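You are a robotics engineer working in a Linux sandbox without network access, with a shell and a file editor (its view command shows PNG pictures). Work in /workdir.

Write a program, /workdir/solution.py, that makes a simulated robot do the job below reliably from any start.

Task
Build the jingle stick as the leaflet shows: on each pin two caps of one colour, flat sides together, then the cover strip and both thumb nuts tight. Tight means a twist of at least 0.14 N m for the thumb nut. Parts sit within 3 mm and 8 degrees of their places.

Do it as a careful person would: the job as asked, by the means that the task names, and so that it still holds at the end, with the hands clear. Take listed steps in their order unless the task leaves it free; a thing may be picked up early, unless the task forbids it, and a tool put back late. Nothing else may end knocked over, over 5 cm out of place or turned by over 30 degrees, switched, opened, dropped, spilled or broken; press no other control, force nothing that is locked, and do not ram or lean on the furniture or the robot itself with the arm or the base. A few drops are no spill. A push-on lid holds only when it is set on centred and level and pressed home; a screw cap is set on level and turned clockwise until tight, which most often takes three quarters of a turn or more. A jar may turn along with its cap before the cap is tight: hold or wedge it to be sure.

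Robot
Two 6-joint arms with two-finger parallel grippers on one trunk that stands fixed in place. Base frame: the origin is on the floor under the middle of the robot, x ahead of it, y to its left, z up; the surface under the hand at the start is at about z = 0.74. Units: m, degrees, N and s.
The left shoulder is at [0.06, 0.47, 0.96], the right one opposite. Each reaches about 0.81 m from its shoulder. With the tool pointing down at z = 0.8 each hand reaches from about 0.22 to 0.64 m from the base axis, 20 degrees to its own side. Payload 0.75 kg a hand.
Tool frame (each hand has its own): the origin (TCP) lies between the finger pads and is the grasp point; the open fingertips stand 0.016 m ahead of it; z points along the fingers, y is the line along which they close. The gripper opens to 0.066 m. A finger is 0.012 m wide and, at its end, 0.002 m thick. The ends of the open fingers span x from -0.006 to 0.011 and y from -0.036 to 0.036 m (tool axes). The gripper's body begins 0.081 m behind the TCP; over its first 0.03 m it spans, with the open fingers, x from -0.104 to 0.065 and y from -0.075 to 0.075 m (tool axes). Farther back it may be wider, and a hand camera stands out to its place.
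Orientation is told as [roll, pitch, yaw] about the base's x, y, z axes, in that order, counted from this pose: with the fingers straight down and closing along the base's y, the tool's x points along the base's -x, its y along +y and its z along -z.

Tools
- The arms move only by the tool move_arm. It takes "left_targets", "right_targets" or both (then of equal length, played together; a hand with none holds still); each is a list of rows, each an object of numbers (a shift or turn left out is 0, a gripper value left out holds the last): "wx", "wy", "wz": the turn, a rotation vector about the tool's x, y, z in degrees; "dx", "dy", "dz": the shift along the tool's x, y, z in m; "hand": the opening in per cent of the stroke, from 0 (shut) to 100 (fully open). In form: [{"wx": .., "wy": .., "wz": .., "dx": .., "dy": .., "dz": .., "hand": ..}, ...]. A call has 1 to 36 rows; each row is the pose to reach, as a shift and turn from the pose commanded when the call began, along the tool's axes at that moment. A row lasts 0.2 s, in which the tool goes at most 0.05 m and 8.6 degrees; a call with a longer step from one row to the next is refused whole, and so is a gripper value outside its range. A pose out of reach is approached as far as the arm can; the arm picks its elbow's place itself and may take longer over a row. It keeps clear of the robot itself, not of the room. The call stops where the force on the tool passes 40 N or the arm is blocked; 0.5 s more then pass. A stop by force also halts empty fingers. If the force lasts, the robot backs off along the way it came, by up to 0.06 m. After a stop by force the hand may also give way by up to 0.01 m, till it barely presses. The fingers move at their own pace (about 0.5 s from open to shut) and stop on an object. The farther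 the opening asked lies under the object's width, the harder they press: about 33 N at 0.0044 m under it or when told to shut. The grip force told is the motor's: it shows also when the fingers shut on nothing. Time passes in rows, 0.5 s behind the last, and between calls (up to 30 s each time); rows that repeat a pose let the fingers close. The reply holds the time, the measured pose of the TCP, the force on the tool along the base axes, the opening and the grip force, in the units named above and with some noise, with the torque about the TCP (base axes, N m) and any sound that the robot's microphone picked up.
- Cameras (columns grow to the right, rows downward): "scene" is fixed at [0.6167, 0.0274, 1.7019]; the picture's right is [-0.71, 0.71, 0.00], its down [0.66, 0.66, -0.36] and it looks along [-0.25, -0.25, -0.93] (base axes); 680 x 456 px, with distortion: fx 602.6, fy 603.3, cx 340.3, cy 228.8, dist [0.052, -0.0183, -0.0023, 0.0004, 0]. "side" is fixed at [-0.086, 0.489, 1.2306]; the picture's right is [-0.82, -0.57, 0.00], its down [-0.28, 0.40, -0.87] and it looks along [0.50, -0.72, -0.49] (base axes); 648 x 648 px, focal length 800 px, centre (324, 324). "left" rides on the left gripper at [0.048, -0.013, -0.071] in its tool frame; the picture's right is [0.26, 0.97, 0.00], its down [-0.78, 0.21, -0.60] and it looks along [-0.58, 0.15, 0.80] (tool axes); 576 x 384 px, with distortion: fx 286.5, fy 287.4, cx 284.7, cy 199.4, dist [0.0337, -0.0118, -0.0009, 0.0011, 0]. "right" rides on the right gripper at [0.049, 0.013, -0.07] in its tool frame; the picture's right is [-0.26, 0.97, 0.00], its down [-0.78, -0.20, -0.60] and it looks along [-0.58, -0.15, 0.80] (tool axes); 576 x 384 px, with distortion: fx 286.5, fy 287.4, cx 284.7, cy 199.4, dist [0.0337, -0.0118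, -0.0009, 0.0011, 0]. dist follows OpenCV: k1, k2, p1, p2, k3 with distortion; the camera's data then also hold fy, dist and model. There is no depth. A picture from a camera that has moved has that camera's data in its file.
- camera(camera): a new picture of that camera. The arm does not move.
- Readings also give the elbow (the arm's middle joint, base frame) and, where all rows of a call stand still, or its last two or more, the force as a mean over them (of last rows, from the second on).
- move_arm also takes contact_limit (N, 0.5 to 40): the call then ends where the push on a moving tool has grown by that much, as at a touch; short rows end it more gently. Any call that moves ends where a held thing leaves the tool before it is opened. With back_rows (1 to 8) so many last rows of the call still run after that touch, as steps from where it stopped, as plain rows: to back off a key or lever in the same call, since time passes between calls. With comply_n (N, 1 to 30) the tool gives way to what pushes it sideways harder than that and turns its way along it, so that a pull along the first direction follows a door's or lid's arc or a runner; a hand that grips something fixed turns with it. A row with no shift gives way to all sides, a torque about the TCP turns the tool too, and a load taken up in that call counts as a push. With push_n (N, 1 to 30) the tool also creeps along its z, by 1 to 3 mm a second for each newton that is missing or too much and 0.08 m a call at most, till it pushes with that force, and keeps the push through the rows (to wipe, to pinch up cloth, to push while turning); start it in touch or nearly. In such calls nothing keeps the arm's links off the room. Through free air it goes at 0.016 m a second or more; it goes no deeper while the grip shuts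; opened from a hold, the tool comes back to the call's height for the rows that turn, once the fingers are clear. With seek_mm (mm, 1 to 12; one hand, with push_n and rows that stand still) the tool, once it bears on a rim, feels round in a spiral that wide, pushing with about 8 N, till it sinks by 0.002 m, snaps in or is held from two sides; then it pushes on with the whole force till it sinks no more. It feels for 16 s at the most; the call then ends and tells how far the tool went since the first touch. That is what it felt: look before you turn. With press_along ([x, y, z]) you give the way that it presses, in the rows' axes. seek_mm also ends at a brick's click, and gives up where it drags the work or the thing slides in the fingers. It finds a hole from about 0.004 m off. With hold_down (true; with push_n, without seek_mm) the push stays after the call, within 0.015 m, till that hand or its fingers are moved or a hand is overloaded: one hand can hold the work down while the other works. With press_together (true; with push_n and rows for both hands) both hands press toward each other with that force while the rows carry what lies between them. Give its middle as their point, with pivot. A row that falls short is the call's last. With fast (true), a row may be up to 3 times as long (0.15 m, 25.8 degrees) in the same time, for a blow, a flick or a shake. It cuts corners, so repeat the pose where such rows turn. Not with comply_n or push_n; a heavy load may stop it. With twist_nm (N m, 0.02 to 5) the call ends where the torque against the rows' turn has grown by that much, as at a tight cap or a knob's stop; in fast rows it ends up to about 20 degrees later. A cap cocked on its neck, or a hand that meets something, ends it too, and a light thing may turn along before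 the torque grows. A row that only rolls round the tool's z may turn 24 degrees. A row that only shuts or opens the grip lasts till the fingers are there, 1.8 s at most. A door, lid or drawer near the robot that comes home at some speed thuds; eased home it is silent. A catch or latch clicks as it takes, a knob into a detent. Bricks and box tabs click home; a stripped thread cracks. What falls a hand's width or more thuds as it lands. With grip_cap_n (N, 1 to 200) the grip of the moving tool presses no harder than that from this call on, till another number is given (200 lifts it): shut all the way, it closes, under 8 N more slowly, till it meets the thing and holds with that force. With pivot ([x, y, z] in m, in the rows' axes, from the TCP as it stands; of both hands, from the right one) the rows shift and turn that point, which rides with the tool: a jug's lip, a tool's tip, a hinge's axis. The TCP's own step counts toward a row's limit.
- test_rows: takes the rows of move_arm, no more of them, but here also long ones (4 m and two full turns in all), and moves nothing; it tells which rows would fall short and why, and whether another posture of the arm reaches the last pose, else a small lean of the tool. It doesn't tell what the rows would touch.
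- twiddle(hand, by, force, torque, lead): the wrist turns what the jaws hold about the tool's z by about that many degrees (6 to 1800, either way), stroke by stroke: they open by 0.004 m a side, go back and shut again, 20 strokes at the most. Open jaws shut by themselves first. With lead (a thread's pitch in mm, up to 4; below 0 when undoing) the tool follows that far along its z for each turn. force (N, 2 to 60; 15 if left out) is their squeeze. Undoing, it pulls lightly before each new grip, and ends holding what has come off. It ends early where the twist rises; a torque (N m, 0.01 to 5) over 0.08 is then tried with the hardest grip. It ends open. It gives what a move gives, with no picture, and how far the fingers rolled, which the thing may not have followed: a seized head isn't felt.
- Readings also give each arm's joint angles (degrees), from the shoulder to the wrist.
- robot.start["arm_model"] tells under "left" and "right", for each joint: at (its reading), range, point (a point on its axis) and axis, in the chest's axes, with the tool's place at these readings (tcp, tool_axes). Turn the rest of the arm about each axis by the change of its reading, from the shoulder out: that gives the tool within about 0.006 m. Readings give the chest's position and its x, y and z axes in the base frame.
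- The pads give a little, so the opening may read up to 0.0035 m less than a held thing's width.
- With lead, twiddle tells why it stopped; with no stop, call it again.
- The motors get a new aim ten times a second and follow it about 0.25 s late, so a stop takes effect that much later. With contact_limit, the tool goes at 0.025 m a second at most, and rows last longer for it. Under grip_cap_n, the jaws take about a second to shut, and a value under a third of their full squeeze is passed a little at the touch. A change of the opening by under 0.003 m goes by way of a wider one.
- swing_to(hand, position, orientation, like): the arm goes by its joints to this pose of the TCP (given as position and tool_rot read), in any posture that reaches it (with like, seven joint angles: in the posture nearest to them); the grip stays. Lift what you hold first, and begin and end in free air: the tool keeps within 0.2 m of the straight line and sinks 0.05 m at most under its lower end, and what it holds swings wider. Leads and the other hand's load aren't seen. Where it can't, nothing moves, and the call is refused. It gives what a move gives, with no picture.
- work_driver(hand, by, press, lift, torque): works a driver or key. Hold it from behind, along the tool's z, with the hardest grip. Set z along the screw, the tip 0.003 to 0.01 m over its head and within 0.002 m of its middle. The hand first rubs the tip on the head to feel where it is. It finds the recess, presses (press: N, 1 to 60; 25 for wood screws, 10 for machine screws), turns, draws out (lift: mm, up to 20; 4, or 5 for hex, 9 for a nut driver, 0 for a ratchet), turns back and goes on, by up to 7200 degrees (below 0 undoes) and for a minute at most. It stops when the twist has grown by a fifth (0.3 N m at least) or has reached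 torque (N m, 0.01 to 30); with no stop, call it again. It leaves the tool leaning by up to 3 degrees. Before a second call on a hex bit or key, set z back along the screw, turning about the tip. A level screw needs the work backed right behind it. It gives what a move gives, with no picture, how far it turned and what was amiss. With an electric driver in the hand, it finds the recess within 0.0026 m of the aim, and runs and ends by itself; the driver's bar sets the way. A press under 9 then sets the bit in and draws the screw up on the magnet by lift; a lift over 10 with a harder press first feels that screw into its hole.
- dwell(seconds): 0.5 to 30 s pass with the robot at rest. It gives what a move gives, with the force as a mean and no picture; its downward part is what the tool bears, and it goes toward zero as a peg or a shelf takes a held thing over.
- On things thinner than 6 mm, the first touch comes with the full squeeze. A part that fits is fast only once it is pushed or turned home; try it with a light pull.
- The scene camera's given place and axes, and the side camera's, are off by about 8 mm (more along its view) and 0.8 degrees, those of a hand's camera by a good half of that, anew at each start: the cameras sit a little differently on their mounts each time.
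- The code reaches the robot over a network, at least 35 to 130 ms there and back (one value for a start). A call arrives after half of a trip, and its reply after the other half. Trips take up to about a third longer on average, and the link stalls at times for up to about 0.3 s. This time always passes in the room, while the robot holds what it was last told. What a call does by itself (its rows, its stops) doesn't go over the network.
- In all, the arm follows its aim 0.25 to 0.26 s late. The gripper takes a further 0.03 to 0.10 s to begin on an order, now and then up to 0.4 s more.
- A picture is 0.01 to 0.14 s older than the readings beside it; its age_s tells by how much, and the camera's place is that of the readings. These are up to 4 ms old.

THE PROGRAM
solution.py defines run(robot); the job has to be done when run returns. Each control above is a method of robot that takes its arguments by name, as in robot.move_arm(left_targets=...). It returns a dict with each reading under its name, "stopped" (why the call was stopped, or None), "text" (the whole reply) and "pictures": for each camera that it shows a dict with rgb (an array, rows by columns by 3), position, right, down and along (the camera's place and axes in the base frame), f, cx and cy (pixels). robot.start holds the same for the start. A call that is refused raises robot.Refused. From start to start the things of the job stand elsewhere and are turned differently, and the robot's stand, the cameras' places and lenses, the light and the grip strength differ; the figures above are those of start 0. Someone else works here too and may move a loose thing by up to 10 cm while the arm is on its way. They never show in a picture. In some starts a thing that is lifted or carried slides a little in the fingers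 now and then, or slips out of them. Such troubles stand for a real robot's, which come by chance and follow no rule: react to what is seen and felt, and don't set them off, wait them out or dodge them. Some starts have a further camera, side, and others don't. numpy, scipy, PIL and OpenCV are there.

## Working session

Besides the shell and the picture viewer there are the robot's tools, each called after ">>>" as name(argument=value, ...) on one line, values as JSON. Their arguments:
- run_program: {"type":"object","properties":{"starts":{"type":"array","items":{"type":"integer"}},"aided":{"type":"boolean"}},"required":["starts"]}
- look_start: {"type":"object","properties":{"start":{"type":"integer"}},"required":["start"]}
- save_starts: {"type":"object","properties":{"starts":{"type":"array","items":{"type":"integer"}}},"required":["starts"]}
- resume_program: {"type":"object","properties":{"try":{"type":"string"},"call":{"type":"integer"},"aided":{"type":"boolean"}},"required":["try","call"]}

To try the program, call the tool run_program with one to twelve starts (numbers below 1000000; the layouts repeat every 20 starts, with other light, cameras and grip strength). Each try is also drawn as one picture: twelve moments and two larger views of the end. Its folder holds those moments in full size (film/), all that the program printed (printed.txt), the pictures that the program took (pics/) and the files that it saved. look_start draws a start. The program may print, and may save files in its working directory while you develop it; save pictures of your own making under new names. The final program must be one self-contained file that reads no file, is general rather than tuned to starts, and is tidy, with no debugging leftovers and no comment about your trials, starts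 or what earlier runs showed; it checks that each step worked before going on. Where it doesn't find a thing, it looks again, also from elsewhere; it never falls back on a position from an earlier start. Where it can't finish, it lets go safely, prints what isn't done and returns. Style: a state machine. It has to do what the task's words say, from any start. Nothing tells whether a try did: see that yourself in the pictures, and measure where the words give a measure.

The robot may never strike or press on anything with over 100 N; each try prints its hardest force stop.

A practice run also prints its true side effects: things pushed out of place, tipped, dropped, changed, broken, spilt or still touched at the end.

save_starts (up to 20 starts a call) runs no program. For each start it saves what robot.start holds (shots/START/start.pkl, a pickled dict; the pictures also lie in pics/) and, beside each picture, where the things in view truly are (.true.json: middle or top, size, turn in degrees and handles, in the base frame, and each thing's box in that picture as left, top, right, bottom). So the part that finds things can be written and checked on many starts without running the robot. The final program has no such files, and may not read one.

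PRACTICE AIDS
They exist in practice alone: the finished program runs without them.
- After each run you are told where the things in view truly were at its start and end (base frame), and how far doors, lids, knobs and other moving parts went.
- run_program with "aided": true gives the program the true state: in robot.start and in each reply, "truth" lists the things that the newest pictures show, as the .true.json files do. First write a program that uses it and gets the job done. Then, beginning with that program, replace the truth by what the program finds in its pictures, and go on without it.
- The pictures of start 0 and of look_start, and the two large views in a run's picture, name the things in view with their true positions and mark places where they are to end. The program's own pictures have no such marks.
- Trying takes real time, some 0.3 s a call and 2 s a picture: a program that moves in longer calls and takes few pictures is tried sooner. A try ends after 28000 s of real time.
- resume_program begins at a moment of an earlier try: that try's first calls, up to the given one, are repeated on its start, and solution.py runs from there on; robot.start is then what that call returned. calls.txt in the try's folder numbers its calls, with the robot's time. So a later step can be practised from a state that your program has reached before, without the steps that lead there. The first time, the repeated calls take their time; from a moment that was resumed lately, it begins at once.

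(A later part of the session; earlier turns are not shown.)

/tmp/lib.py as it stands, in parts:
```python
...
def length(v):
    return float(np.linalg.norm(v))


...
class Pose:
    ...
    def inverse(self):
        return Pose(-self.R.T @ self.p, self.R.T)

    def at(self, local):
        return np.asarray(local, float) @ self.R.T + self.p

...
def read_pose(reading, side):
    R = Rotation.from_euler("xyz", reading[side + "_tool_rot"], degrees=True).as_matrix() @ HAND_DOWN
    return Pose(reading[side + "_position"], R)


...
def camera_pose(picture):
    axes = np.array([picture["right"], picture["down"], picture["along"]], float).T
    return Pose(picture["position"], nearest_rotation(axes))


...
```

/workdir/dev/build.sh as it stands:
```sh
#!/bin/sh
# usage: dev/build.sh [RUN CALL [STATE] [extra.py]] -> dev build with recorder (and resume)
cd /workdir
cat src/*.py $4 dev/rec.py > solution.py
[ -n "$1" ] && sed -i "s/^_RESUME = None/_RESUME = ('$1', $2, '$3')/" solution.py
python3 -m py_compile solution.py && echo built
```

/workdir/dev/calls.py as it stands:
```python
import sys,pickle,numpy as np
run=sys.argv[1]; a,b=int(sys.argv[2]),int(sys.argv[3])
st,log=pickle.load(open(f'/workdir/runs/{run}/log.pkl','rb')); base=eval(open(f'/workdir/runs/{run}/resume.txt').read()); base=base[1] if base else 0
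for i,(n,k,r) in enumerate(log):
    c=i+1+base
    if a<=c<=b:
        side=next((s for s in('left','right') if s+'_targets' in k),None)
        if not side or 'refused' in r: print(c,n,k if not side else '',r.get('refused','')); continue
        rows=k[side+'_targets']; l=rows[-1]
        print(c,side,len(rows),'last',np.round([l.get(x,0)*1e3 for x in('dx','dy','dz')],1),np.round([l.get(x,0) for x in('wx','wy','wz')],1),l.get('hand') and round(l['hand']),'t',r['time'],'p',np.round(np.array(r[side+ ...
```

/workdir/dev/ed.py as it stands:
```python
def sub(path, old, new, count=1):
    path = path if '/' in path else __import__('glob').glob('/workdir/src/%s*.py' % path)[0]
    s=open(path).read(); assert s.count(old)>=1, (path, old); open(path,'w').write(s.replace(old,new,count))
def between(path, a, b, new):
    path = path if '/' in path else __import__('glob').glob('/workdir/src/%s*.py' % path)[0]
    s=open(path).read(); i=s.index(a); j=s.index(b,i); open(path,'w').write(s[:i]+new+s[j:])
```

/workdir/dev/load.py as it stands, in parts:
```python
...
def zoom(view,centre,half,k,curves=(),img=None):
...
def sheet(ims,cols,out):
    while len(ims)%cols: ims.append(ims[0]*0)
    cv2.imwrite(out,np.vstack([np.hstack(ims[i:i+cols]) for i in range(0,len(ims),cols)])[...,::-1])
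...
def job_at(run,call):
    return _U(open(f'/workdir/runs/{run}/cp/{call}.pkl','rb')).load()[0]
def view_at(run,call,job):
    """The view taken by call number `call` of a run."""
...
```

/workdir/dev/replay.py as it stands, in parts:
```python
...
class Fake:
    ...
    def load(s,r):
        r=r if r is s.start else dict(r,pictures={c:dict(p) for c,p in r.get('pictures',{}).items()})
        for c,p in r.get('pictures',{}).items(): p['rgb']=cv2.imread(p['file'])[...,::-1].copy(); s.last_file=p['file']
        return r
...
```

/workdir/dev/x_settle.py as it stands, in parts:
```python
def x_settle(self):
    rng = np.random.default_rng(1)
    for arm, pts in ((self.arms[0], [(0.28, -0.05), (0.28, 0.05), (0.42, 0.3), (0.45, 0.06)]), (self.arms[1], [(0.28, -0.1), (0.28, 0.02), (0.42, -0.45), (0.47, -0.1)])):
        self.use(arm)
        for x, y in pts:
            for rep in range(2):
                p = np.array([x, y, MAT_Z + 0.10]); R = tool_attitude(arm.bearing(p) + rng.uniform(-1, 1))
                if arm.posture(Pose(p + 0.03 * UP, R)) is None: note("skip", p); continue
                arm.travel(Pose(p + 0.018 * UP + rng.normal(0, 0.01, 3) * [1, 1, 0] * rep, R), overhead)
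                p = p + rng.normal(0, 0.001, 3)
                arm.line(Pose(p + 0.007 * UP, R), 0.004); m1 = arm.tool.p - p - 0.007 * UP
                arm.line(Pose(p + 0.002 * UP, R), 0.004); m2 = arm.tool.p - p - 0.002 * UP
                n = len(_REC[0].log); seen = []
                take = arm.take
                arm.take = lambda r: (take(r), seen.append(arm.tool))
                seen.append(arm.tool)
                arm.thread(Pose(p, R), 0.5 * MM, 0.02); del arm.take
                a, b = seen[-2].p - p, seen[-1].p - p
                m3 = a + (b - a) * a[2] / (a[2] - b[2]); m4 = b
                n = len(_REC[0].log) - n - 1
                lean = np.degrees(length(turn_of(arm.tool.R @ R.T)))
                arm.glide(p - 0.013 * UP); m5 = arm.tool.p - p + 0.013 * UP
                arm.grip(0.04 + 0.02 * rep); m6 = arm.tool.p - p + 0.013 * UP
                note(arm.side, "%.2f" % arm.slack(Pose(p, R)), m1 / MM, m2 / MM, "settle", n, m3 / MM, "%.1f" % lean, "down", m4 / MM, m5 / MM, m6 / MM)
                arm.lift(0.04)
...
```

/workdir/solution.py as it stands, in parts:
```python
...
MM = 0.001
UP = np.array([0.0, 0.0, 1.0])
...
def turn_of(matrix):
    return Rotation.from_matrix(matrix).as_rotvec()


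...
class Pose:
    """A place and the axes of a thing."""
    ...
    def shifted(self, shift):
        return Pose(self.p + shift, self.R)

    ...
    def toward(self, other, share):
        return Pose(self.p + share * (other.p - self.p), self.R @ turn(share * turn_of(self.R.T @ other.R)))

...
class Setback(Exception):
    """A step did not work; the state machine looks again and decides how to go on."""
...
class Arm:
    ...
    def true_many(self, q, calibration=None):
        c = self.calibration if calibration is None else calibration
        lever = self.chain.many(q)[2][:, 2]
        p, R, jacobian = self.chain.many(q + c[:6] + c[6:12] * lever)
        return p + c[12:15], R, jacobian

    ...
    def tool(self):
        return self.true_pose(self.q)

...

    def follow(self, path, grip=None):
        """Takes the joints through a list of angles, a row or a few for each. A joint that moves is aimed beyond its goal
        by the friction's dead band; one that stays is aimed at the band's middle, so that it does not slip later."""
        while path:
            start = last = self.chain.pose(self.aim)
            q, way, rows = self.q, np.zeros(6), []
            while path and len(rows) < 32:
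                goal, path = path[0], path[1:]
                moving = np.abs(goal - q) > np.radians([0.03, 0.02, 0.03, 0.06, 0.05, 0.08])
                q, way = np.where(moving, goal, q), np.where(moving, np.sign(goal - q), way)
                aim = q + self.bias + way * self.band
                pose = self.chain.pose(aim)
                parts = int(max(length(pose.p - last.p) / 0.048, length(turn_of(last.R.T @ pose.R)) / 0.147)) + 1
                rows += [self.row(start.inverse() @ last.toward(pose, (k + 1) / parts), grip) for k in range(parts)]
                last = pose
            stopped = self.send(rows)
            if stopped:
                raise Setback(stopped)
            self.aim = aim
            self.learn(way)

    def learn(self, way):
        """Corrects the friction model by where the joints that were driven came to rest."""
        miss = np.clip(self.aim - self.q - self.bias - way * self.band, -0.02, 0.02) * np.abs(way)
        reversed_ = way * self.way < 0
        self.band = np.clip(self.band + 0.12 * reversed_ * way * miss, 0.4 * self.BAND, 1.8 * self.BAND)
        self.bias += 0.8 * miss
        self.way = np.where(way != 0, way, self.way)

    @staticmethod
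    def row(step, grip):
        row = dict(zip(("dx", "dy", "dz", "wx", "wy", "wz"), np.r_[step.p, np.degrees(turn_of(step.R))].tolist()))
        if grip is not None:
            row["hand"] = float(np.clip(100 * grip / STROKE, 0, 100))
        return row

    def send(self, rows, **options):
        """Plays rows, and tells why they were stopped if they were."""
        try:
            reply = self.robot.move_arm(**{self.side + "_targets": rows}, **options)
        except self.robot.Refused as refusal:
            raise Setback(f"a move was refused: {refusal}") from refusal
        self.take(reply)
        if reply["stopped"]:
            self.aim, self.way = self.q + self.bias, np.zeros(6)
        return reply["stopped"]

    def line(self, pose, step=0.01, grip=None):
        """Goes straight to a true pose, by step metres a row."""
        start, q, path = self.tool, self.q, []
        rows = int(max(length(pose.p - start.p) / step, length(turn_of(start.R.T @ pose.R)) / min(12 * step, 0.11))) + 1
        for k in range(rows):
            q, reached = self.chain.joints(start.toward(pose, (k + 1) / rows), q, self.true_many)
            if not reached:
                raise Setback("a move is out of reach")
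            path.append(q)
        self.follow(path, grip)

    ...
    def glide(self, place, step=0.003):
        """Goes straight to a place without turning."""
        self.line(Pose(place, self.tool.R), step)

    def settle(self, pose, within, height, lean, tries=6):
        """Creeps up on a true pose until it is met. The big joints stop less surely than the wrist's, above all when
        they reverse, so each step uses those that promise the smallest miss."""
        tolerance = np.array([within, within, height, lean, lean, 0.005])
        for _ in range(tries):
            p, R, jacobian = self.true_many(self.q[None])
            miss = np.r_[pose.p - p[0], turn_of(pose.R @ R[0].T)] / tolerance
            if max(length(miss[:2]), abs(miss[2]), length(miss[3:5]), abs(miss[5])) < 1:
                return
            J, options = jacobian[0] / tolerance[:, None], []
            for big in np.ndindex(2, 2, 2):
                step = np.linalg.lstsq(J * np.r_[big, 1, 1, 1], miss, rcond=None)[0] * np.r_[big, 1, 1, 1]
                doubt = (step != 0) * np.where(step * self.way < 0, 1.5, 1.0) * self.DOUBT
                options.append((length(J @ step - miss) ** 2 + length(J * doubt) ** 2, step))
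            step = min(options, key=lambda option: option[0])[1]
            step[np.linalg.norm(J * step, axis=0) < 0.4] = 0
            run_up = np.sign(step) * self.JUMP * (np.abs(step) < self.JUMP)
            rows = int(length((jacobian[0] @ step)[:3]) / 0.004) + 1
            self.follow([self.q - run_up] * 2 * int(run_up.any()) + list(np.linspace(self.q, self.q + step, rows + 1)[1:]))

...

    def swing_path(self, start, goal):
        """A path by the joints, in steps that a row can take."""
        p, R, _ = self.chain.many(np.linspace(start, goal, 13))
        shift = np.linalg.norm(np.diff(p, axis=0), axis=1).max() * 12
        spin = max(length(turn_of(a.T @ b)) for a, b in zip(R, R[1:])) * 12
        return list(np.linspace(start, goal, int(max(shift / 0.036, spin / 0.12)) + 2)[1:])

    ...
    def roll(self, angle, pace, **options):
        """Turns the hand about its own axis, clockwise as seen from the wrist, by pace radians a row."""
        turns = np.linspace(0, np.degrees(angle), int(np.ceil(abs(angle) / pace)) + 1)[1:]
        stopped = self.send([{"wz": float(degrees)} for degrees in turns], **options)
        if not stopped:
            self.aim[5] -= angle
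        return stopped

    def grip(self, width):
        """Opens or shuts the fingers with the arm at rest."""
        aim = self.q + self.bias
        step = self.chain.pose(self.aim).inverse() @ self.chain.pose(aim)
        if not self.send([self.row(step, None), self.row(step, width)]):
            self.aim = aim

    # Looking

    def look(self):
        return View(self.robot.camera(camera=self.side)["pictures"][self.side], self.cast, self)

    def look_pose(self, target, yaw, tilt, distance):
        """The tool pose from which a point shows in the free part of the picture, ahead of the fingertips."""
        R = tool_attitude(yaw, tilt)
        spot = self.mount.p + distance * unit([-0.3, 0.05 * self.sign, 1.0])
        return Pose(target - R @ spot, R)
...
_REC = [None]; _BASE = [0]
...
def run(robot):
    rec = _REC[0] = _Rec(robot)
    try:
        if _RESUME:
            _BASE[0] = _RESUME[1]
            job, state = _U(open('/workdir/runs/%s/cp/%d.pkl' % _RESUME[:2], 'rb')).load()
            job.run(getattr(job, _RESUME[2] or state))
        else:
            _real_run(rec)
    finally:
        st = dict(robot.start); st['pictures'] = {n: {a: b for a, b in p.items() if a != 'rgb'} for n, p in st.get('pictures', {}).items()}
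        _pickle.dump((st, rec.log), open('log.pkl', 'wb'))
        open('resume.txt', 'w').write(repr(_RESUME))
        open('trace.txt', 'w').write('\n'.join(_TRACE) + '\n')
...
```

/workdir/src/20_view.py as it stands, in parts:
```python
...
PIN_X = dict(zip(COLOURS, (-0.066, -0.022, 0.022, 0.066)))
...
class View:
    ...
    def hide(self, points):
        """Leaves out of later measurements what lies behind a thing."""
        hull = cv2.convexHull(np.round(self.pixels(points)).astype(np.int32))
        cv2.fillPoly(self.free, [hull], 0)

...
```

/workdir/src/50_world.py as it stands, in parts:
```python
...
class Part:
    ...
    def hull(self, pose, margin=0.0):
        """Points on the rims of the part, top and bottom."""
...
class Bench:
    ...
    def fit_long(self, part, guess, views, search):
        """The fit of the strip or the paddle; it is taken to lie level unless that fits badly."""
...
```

View /workdir/v/b.png

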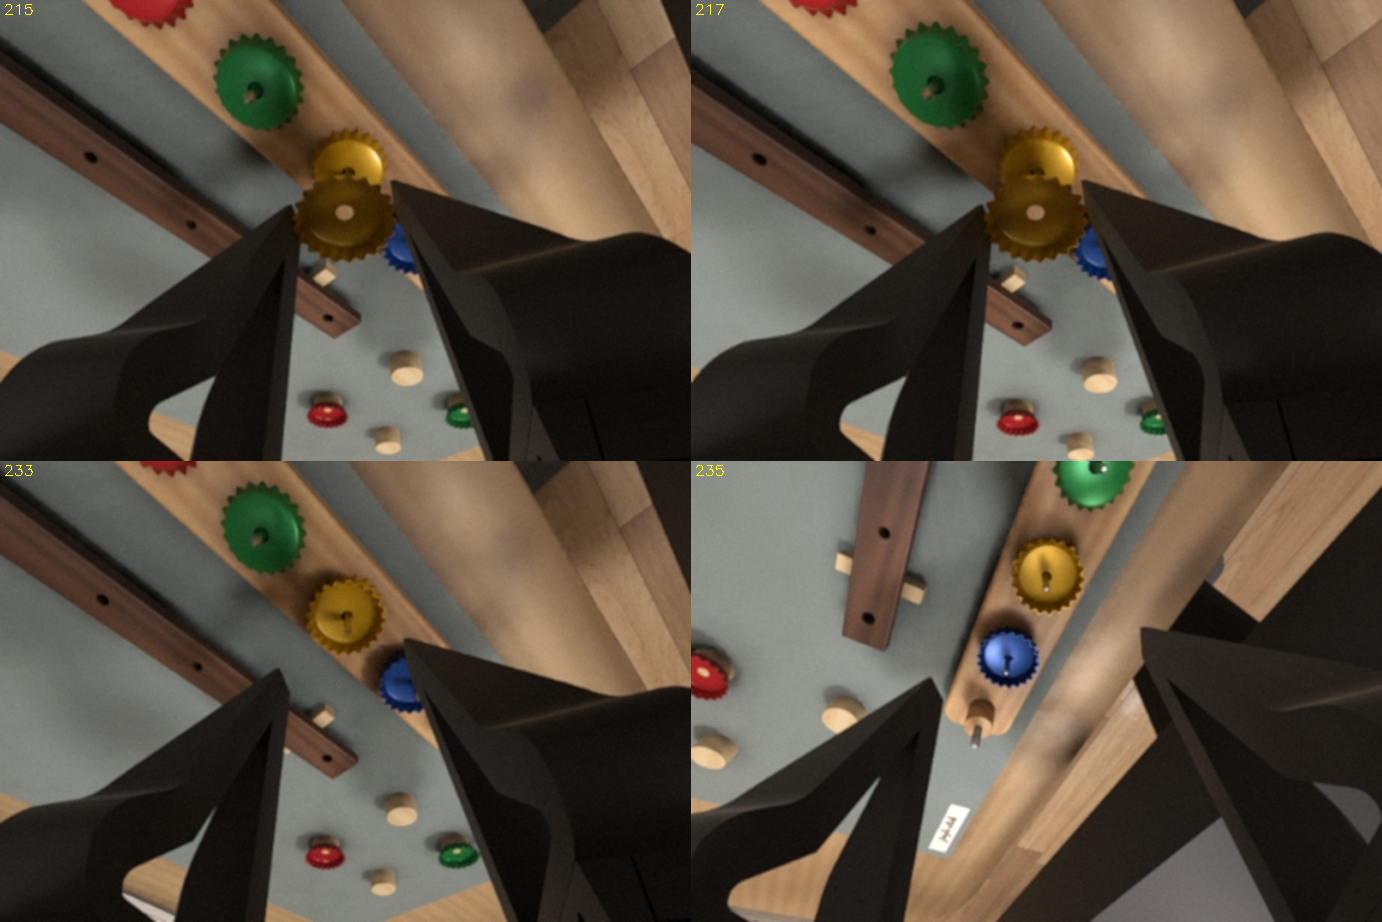

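View /workdir/v/a.png

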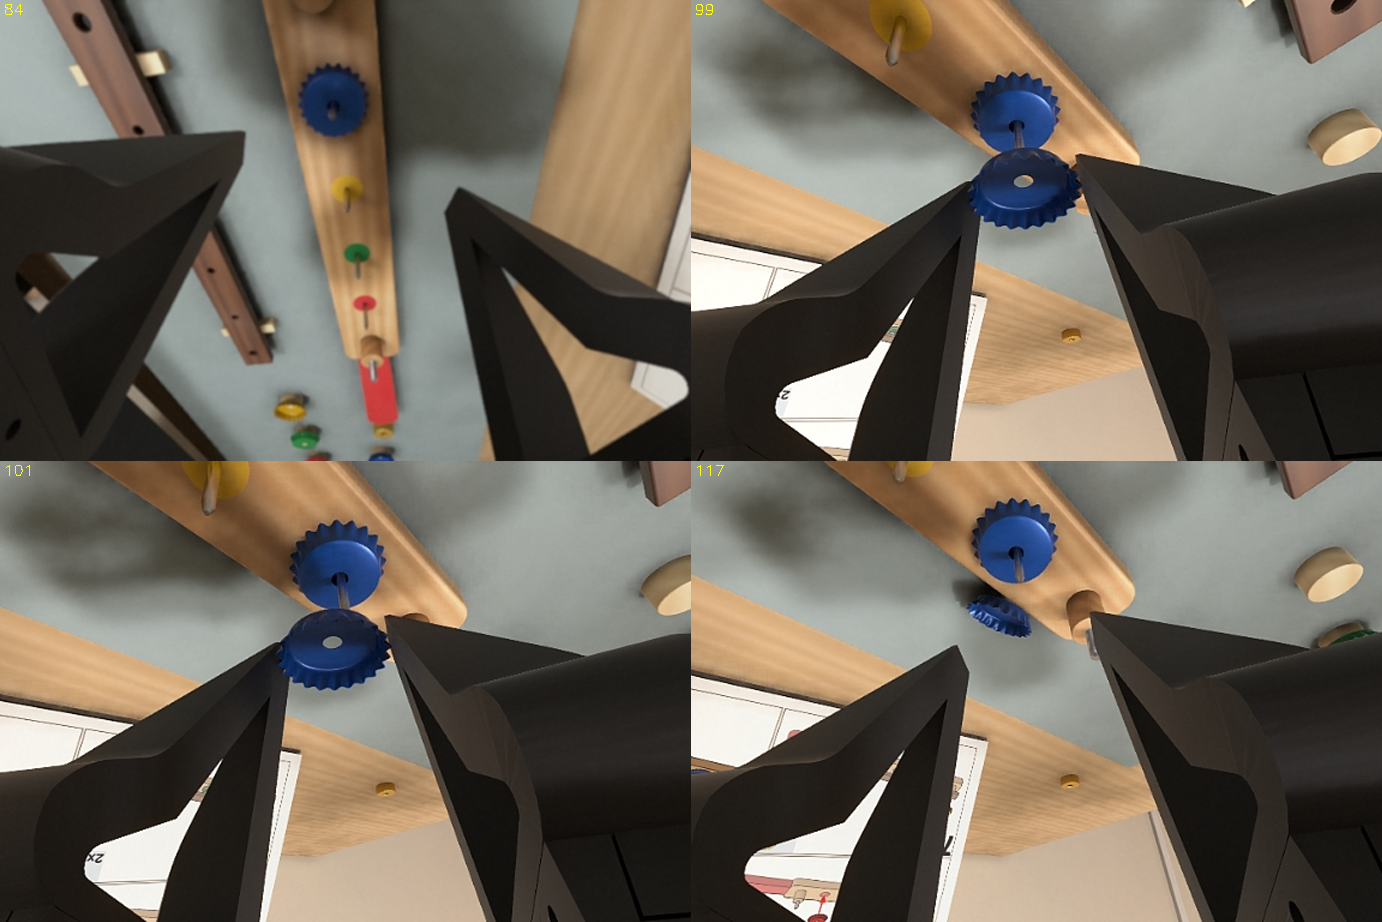

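```bash
cd /workdir; python3 dev/calls.py 020_start13 100 116 | cut -c1-170; cat > /tmp/z.py <<'EOF'
import sys; sys.path.insert(0,'/workdir/dev')
from load import *
ims=[]
for run,cp,call,cols in [('020_start13',97,99,['blue','yellow']),('020_start13',97,101,['blue']),('020_start13',82,84,['blue','yellow']),('020_start1',213,215,['green','yellow']),('020_start1',232,235,['yellow','blue','green']),('020_start1',232,233,['yellow','green'])]:
    import os
    cps=sorted(int(x[:-4]) for x in os.listdir(f'/workdir/runs/{run}/cp')); cp=max(c for c in cps if c<=call)
    job=job_at(run,cp); v=view_at(run,call,job); b=job.bench
    for s in b.seats:
        if s.part: v.hide(s.part.hull(s.part.pose,0.002))
    F=b.fit_long(b.paddle,b.paddle.pose,[v],0.006); P=F.pose
    for c in cols:
        x=PIN_X[c]; ims.append(zoom(v,P.at([x,0,0.026]),0.022,330,[P.at([[x,0,z] for z in (0.013,0.019,0.025,0.035)])]))
sheet(ims,4,'/workdir/v/a.png')
EOF
python3 /tmp/z.py
```

```text
100 right 2 last [-1.2 -7.8  1. ] [-0.1 -1.9  0.7] None t 168.8 p [392.1  77.7 807.3] F [4.1, 6.2, 0.7] w 0.0313 27.7 
101 camera {'camera': 'right'} 
102 right 2 last [ 9.7 10.3 15.6] [-0.   1.2 -0.3] None t 170.1 p [388.4  78.1 798.4] F [0.8, 1.9, 2.1] w 0.0313 28.1 
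103 right 3 last [-8.5 -1.3 -7. ] [-0.5 -1.5  0.2] None t 171.4 p [387.7  80.  798.6] F [-4.9, -4.4, 0.8] w 0.0313 28.1 
104 right 3 last [-0.7 -0.1  0.2] [ 0.1 -0.2 -0.2] None t 172.6 p [387.8  80.1 798. ] F [-4.2, -7.6, 0.8] w 0.0313 28.0 
105 right 3 last [ 0.4 -0.   0.6] [-0.1 -0.  -0.1] None t 173.9 p [387.4  79.9 797.9] F [-4.7, -7.0, -0.4] w 0.0313 28.3 
106 right 3 last [-1.   0.2 -0. ] [-0.  -0.3  0.5] None t 175.1 p [388.6  82.6 798.4] F [2.2, 3.1, 0.2] w 0.0313 28.4 
107 right 3 last [3.1 0.4 0.5] [-0.   0.7  0.1] None t 176.3 p [388.1  82.  797.4] F [4.3, 7.1, 1.0] w 0.0313 27.9 
108 right 3 last [-2.5 -0.6 -7.9] [ 0.1 -0.   0.2] None t 177.6 p [386.3  78.3 796.7] F [2.8, 3.0, -1.6] w 0.0313 28.4 
109 right 4 last [-4.4  0.1 -2.9] [-0.1 -0.9 -0.1] None t 179.0 p [387.1  79.4 797.3] F [2.4, 4.1, -1.9] w 0.0313 27.8 
110 right 1 last [-1.1 -0.1 -2.1] [-0.  -0.1 -0.2] None t 179.9 p [386.9  79.1 797.5] F [1.3, 3.2, -3.9] w 0.0313 27.7 
111 right 3 last [-2.   0.  -1.9] [ 0.  -0.4 -0.5] None t 181.1 p [387.8  80.9 801.7] F [3.5, 7.8, -2.2] w 0.0313 28.3 
112 right 3 last [6.1 0.2 5.7] [-0.   1.1 -0.1] None t 182.3 p [387.5  80.2 801.6] F [4.0, 8.4, -0.8] w 0.0313 27.6 
113 right 2 last [ 7.   0.  10.3] [-0.   1.   0.1] None t 183.4 p [387.5  78.3 799.3] F [-3.9, -7.2, 1.4] w 0.0313 28.2 
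114 right 4 last [-0.   3.3  8.4] [ 0.2 -0.3 -0.3] None t 184.8 p [390.   82.4 797.7] F [-5.6, -10.4, 5.1] w 0.0313 28.3 
115 right 2 last [-1.6 -3.4 -5.2] [ 0.1 -0.1  0.1] 60 t 186.1 p [388.8  80.2 793.9] F [-2.3, -3.8, 0.0] w 0.0394 0.0 
116 right 8 last [-18.3  -1.1 -47.1] [ 0.2 -0.5  0.2] None t 188.3 p [386.8  76.1 827. ] F [0.4, -0.2, -3.4] w 0.0394 0.0 
```

View /workdir/v/a.png

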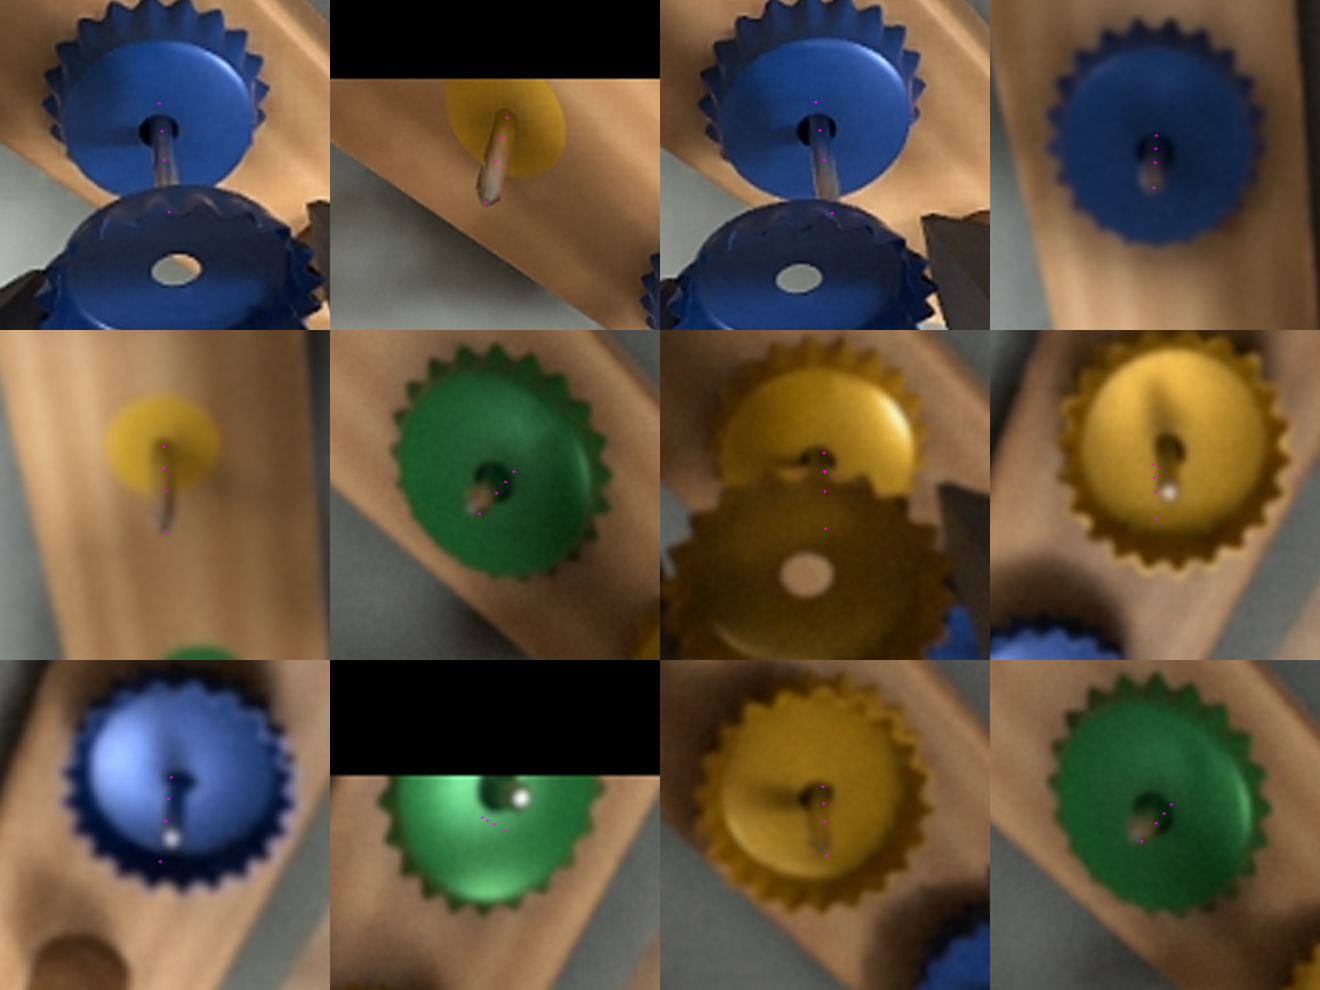

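```bash
cd /workdir; python3 - <<'EOF'
import sys; sys.path.insert(0,'/workdir/dev')
from load import *
for run in ('020_start1','020_start13'):
    st,log=pickle.load(open(f'runs/{run}/log.pkl','rb')); out=[]
    for i,(n,k,r) in enumerate(log):
        if n=='camera':
            s=k['camera']; p=log[i-1][2]; pic=r['pictures'][s]
            if i==1: print(list(r), list(pic))
            mount=read_pose(st,s).inverse()@camera_pose(st['pictures'][s])
            d=(camera_pose(pic)@mount.inverse()).p-np.array(p[s+'_position'])
            out.append('%d:%.1f(%.2f)'%(i+1,length(d)*1e3,pic.get('age_s',-1)))
    print(run,' '.join(out))
EOF
```

```text
020_start1 3:0.5(0.03) 5:0.3(0.03) 7:0.3(0.04) 9:0.3(0.04) 12:0.4(0.05) 14:0.4(0.03) 16:0.2(0.04) 18:0.4(0.04) 20:0.6(0.04) 22:0.4(0.02) 24:0.2(0.02) 26:0.5(0.04) 28:0.7(0.04) 30:0.8(0.05) 32:0.6(0.03) 34:0.7(0.04) 36:0.7(0.03) 39:0.5(0.05) 41:0.7(0.03) 43:0.4(0.03) 45:0.8(0.03) 47:0.7(0.02) 49:0.6(0.02) 51:0.8(0.02) 54:0.6(0.04) 56:0.6(0.03) 63:0.6(0.03) 65:0.3(0.03) 73:0.5(0.04) 76:0.2(0.04) 78:0.4(0.04) 85:0.3(0.02) 87:0.3(0.04) 89:0.4(0.04) 98:0.4(0.03) 100:1.4(0.03) 103:0.5(0.03) 105:0.5(0.02) 110:0.5(0.02) 112:0.7(0.04) 114:0.3(0.03) 121:0.5(0.02) 123:0.7(0.02) 125:0.7(0.02) 128:0.3(0.02) 130:0.4(0.02) 137:0.1(0.03) 139:0.6(0.03) 141:0.6(0.03) 150:0.1(0.03) 152:0.4(0.02) 155:0.2(0.05) 157:0.4(0.03) 163:0.2(0.04) 165:0.5(0.02) 167:0.6(0.02) 174:0.6(0.04) 176:0.7(0.04) 178:0.2(0.03) 180:0.3(0.04) 190:0.4(0.04) 192:0.5(0.04) 194:0.4(0.04) 202:0.5(0.02) 204:0.6(0.04) 206:0.3(0.04) 208:0.2(0.03) 213:0.6(0.03) 215:0.6(0.03) 217:0.8(0.05) 233:0.4(0.02) 235:0.3(0.04) 237:0.6(0.04)
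020_start13 3:0.2(0.09) 5:0.4(0.09) 7:0.3(0.09) 9:0.3(0.10) 12:0.4(0.11) 14:0.2(0.08) 16:0.2(0.10) 18:0.7(0.09) 20:0.4(0.09) 22:0.4(0.09) 24:0.7(0.08) 26:0.4(0.08) 28:1.1(0.11) 30:1.0(0.09) 32:0.9(0.11) 34:0.6(0.10) 37:0.6(0.09) 39:0.2(0.11) 41:0.3(0.08) 43:0.9(0.09) 45:0.3(0.10) 47:0.6(0.08) 49:1.4(0.11) 51:0.9(0.09) 53:0.6(0.09) 55:0.6(0.09) 57:0.6(0.09) 72:0.5(0.10) 74:0.7(0.09) 76:0.5(0.10) 82:0.7(0.11) 84:0.8(0.10) 87:0.3(0.10) 89:0.4(0.10) 97:0.3(0.09) 99:0.4(0.10) 101:0.2(0.09) 117:0.2(0.10) 122:0.8(0.09)
```

```bash
cd /workdir; PYTHONPATH=dev python3 - <<'EOF'
from ed import *
between('30','    def follow(self, path, grip=None):','    @staticmethod\n    def row(','''    def follow(self, path, grip=None):
        """Takes the joints through a list of angles, a row or a few for each. A joint that moves is aimed beyond its goal
        by the friction's dead band; at rest it is aimed at the band's middle, so that it does not creep on."""
        while path:
            q, way, aims = self.q, np.zeros(6), [self.aim]
            for goal in path[:24]:
                moving = np.abs(goal - q) > np.radians([0.03, 0.02, 0.03, 0.06, 0.05, 0.08])
                q, way = np.where(moving, goal, q), np.where(moving, np.sign(goal - q), way)
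                aims.append(q + self.bias + way * self.band)
            path = path[24:]
            aims += [] if path else [aims[-1], q + self.bias]
            poses, rows = [self.chain.pose(aim) for aim in aims], []
            for last, pose in zip(poses, poses[1:]):
                parts = int(max(length(pose.p - last.p) / 0.048, length(turn_of(last.R.T @ pose.R)) / 0.147)) + 1
                rows += [self.row(poses[0].inverse() @ last.toward(pose, (k + 1) / parts), grip) for k in range(parts)]
            stopped = self.send(rows, aims[-1])
            if stopped:
                raise Setback(stopped)
            self.learn(way, np.clip(q - self.q, -0.02, 0.02) * np.abs(way))

    def learn(self, way, miss):
        """Corrects the friction model by where the joints that were driven came to rest."""
        reversed_ = way * self.way < 0
        self.band = np.clip(self.band + 0.12 * reversed_ * way * miss, 0.4 * self.BAND, 1.8 * self.BAND)
        self.bias += 0.7 * miss
        self.way = np.where(way != 0, way, self.way)

''')
between('30','    def send(self, rows','    def line(','''    def send(self, rows, aim, **options):
        """Plays rows that end with the joints aimed at aim, and tells why they were stopped if they were."""
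        try:
            reply = self.robot.move_arm(**{self.side + "_targets": rows}, **options)
        except self.robot.Refused as refusal:
            raise Setback(f"a move was refused: {refusal}") from refusal
        self.take(reply)
        self.aim = self.q + self.bias if reply["stopped"] else aim
        return reply["stopped"]

''')
sub('30','''        stopped = self.send([{"wz": float(degrees)} for degrees in turns], **options)
        if not stopped:
            self.aim[5] -= angle
        return stopped
''','''        return self.send([{"wz": float(degrees)} for degrees in turns], self.aim - angle * np.eye(6)[5], **options)
''')
between('30','        aim = self.q + self.bias\n        step = self.chain','\n    # Looking','''        self.send([self.row(Pose(np.zeros(3)), width)], self.aim)
''')
between('30','    def settle(self, pose','    def swing_path','''    def settle(self, pose, within, height, lean, tries=6, slant=(0.0, 0.0)):
        """Creeps up on a true pose, or on the line through it with that slant, until it is met. The big joints stop less
        surely than the wrist's, so each step uses those that promise the smallest miss."""
        weigh = np.diag(1 / np.array([within, within, height, lean, lean, 0.005]))
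        weigh[:2, 2] = -np.array(slant) / within
        for _ in range(tries):
            p, R, jacobian = self.true_many(self.q[None])
            miss = weigh @ np.r_[pose.p - p[0], turn_of(pose.R @ R[0].T)]
            if max(length(miss[:2]), abs(miss[2]), length(miss[3:5]), abs(miss[5])) < 1:
                return
            J, options = weigh @ jacobian[0], []
            for big in np.ndindex(2, 2, 2):
                step = np.linalg.lstsq(J * np.r_[big, 1, 1, 1], miss, rcond=None)[0] * np.r_[big, 1, 1, 1]
                doubt = (step != 0) * np.where(step * self.way < 0, 1.5, 1.0) * self.DOUBT
                options.append((length(J @ step - miss) ** 2 + length(J * doubt) ** 2, step))
            step = min(options, key=lambda option: option[0])[1]
            step[np.linalg.norm(J * step, axis=0) < 0.4] = 0
            run_up = np.sign(step) * self.JUMP * (np.abs(step) < self.JUMP)
            rows = int(length((jacobian[0] @ step)[:3]) / 0.004) + 1
            self.follow([self.q - run_up] * 2 * int(run_up.any()) + list(np.linspace(self.q, self.q + step, rows + 1)[1:]))

    def thread(self, pose, within, lean, depth):
        """Passes down through a true pose more exactly than a straight move would, along the arc of the shoulder alone,
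        and tells whether it got to about that depth below."""
        shoulder = self.true_many(self.q[None])[2][0, :3, 1]
        arc = shoulder / shoulder[2]
        self.settle(pose.shifted(0.0055 * arc), within, 0.003, lean, 10, arc[:2])
        for _ in range(3):
            dip = np.eye(6)[1] * (pose.p[2] - depth - self.tool.p[2]) / shoulder[2]
            self.follow(list(np.linspace(self.q, self.q + dip, 4)[1:]))
            if self.tool.p[2] < pose.p[2] - 0.65 * depth:
                return True
        return False

''')
X='dev/x_settle.py'
s=open(X).read()
a=s.index('                arm.line(Pose(p + 0.007'); b=s.index('                arm.glide(p - 0.013')
s=s[:a]+'''                arm.line(Pose(p + 0.008 * UP, R), 0.004); m1 = arm.tool.p - p - 0.008 * UP
                n = len(_REC[0].log); seen = []
                take = arm.take
                arm.take = lambda r: (take(r), seen.append(arm.tool))
                seen.append(arm.tool)
                ok = arm.thread(Pose(p, R), 0.5 * MM, 0.02, 0.004); del arm.take
                k = next((k for k, t in enumerate(seen) if t.p[2] < p[2]), len(seen) - 1)
                a, b = seen[k - 1].p - p, seen[k].p - p
                m3 = a + (b - a) * a[2] / (a[2] - b[2]); m4 = seen[-1].p - p; m2 = a
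                n = (k - 1, len(seen) - k, ok)
                lean = np.degrees(length(turn_of(arm.tool.R @ R.T)))
'''+s[b:]
open(X,'w').write(s)
EOF
dev/build.sh 016_start1 72 x_settle dev/x_settle.py
sed -i 's/^            job.run(getattr/            for a in job.arms: a.band[3:] = Arm.BAND[3:]\n            job.run(getattr/' solution.py
```

```text
built
```

>>> resume_program(try="016_start1", call=72)

```text
start 1: the program ran to its end; ended at 397 s after 152 calls; force stops 0; side effects: none; picture: runs/021_start1/film.png
truly, at the start (base frame, m): jingle paddle middle [0.434, -0.201, 0.772], turned -91.0 degrees; blue jingle cap middle [0.354, 0.042, 0.76], turned 89.0 degrees; blue jingle cap middle [0.419, -0.474, 0.76], turned 89.0 degrees; yellow jingle cap middle [0.43, 0.111, 0.76], turned 89.0 degrees; yellow jingle cap middle [0.346, -0.348, 0.76], turned 89.0 degrees; green jingle cap middle [0.345, -0.413, 0.76], turned 89.0 degrees; green jingle cap middle [0.355, 0.112, 0.76], turned 89.0 degrees; red jingle cap middle [0.344, -0.478, 0.76], turned 89.0 degrees; red jingle cap middle [0.429, 0.041, 0.76], turned 89.0 degrees; cover strip middle [0.345, -0.143, 0.76], turned -91.0 degrees; thumb nut middle [0.507, -0.069, 0.754], turned 84.0 degrees; thumb nut middle [0.488, -0.318, 0.754], turned -164.0 degrees; jingle stick project board middle [0.39, -0.174, 0.751], turned -91.0 degrees; jingle stick leaflet middle [0.712, -0.118, 0.873], turned -102.0 degrees; teal t-shirt middle [0.609, -0.678, 0.776], its own corners (two of the hem, then the upper outer ends) [[0.605, -0.599, 0.745], [0.613, -0.671, 0.745], [0.511, -0.727, 0.745], [0.686, -0.623, 0.745]], the middle of its top edge [0.586, -0.762, 0.749], 20% lying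 open; shirt basket middle [0.6, -0.675, 0.765], turned -180.0 degrees
truly, at the end (base frame, m): jingle paddle middle [0.278, -0.169, 0.772], turned -91.0 degrees; blue jingle cap middle [0.354, 0.042, 0.76], turned 89.0 degrees; blue jingle cap middle [0.419, -0.474, 0.76], turned 89.0 degrees; yellow jingle cap middle [0.43, 0.111, 0.76], turned 89.0 degrees; yellow jingle cap middle [0.346, -0.348, 0.76], turned 89.0 degrees; green jingle cap middle [0.345, -0.413, 0.76], turned 89.0 degrees; green jingle cap middle [0.355, 0.112, 0.76], turned 89.0 degrees; red jingle cap middle [0.344, -0.478, 0.76], turned 89.0 degrees; red jingle cap middle [0.429, 0.041, 0.76], turned 89.0 degrees; cover strip middle [0.345, -0.143, 0.76], turned -91.0 degrees; thumb nut middle [0.507, -0.069, 0.754], turned 84.0 degrees; jingle stick project board middle [0.39, -0.174, 0.751], turned -91.0 degrees; jingle stick leaflet middle [0.712, -0.118, 0.873], turned -102.0 degrees
```

```bash
cd /workdir; cat runs/021_start1/trace.txt
```

```text
72 == x_settle blue cap the lower blue cap
83 left 0.03 [0.28 -0.68 -1.39] [0.78 -0.96 4.62] settle (5, 1, True) [-0.13 1.05 0] 1.2 down [-0.72 2.35 -3.00] [-0.74 3.19 -1.91] [-0.63 3.07 -1.91]
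96 left 0.03 [3.36 0.77 3.55] [0.33 -1.06 5.64] settle (7, 1, True) [0.27 -0.59 0] 1.3 down [0.23 -0.26 -4.07] [0.43 -0.84 -0.06] [0.53 -1.04 -1.56]
103 left 0.12 [0.11 -0.09 1.79] [0.41 -0.99 6.08] settle (1, 1, True) [-0.19 0.52 0] 0.9 down [-0.61 1.55 -4.14] [-0.53 1.18 -1.95] [-0.72 0.47 -1.95]
110 left 0.12 [0.32 1.22 0.41] [0.82 -1.37 5.91] settle (1, 1, True) [0.18 -0.12 0] 1.0 down [-0.31 0.86 -4.61] [-0.01 -0.42 -0.31] [-0.11 -0.32 -0.31]
118 left 0.19 [-1.72 -2.00 -0.63] [1.07 -1.01 4.77] settle (2, 1, True) [-0.27 -0.12 0] 1.1 down [-1.35 0.60 -3.85] [-0.67 0.12 -0.36] [-0.88 0.22 -0.36]
129 left 0.19 [-0.81 -1.44 -0.29] [1.08 -0.34 5.20] settle (5, 1, True) [-0.50 0.42 0] 1.6 down [-1.87 1.08 -4.53] [0.32 -0.11 0.66] [0.4201 -0.2050 0.7602]
138 left 0.03 [0.61 2.08 -0.12] [0.63 -1.13 6.99] settle (3, 1, True) [-0.30 0.57 0] 1.1 down [-0.81 1.50 -3.83] [0.67 -0.08 2.07] [0.58 0.01 2.07]
147 left 0.03 [-0.75 -0.32 -1.45] [0.46 -0.72 6.66] settle (1, 3, True) [-0.54 0.86 0] 1.2 down [-1.37 1.92 -6.16] [-0.37 1.12 1.72] [1.23 -0.20 1.93]
158 right 0.16 [0.75 0.05 -0.91] [0.74 1.07 5.16] settle (4, 1, True) [-0.13 -0.72 0] 1.6 down [-0.76 -1.99 -3.69] [0.19 -0.79 0.58] [0.08 -0.69 0.57]
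166 right 0.16 [1.46 -1.43 0.06] [0.81 0.94 5.92] settle (1, 2, True) [-0.37 -1.09 0] 1.5 down [-1.46 -2.61 -3.64] [-0.15 -0.60 -0.58] [-0.45 -0.41 -0.59]
176 right 0.05 [-1.01 0.99 -0.48] [0.51 0.92 5.54] settle (3, 2, True) [0.20 0.29 0] 0.9 down [0.48 0.89 -2.69] [0.82 2.11 0.10] [0.05 0.09 -0.10]
184 right 0.06 [-0.51 -1.13 2.10] [-0.05 0.45 2.59] settle (1, 2, True) [-0.28 -0.14 0] 0.6 down [-0.25 0.03 -3.04] [0.67 2.23 -0.65] [0.29 1.03 -0.66]
195 right 0.23 [-0.28 1.14 -0.49] [1.64 -0.29 5.64] settle (5, 1, True) [-0.33 -0.12 0] 1.3 down [-1.50 -0.02 -3.35] [-1.55 0.35 0.42] [-1.35 0.44 0.52]
202 right 0.23 [-0.15 -1.07 -0.11] [1.42 0.07 4.95] settle (1, 1, True) [-0.19 -0.01 0] 1.5 down [-1.12 -0.05 -2.90] [-0.85 0.24 -0.14] [-0.55 0.35 -0.04]
209 right 0.04 [1.43 -2.14 -2.09] [0.50 0.34 5.75] settle (1, 1, True) [-0.90 -0.97 0] 1.4 down [-1.78 -1.78 -3.58] [-0.04 -0.50 0.10] [-0.35 -0.71 0.20]
223 right 0.04 [0.54 -1.38 3.78] [1.19 0.60 6.34] settle (8, 1, True) [-0.54 -0.63 0] 1.6 down [-1.42 -1.26 -3.21] [-0.34 -0.16 2.56] [-1.24 -1.18 2.75]
```

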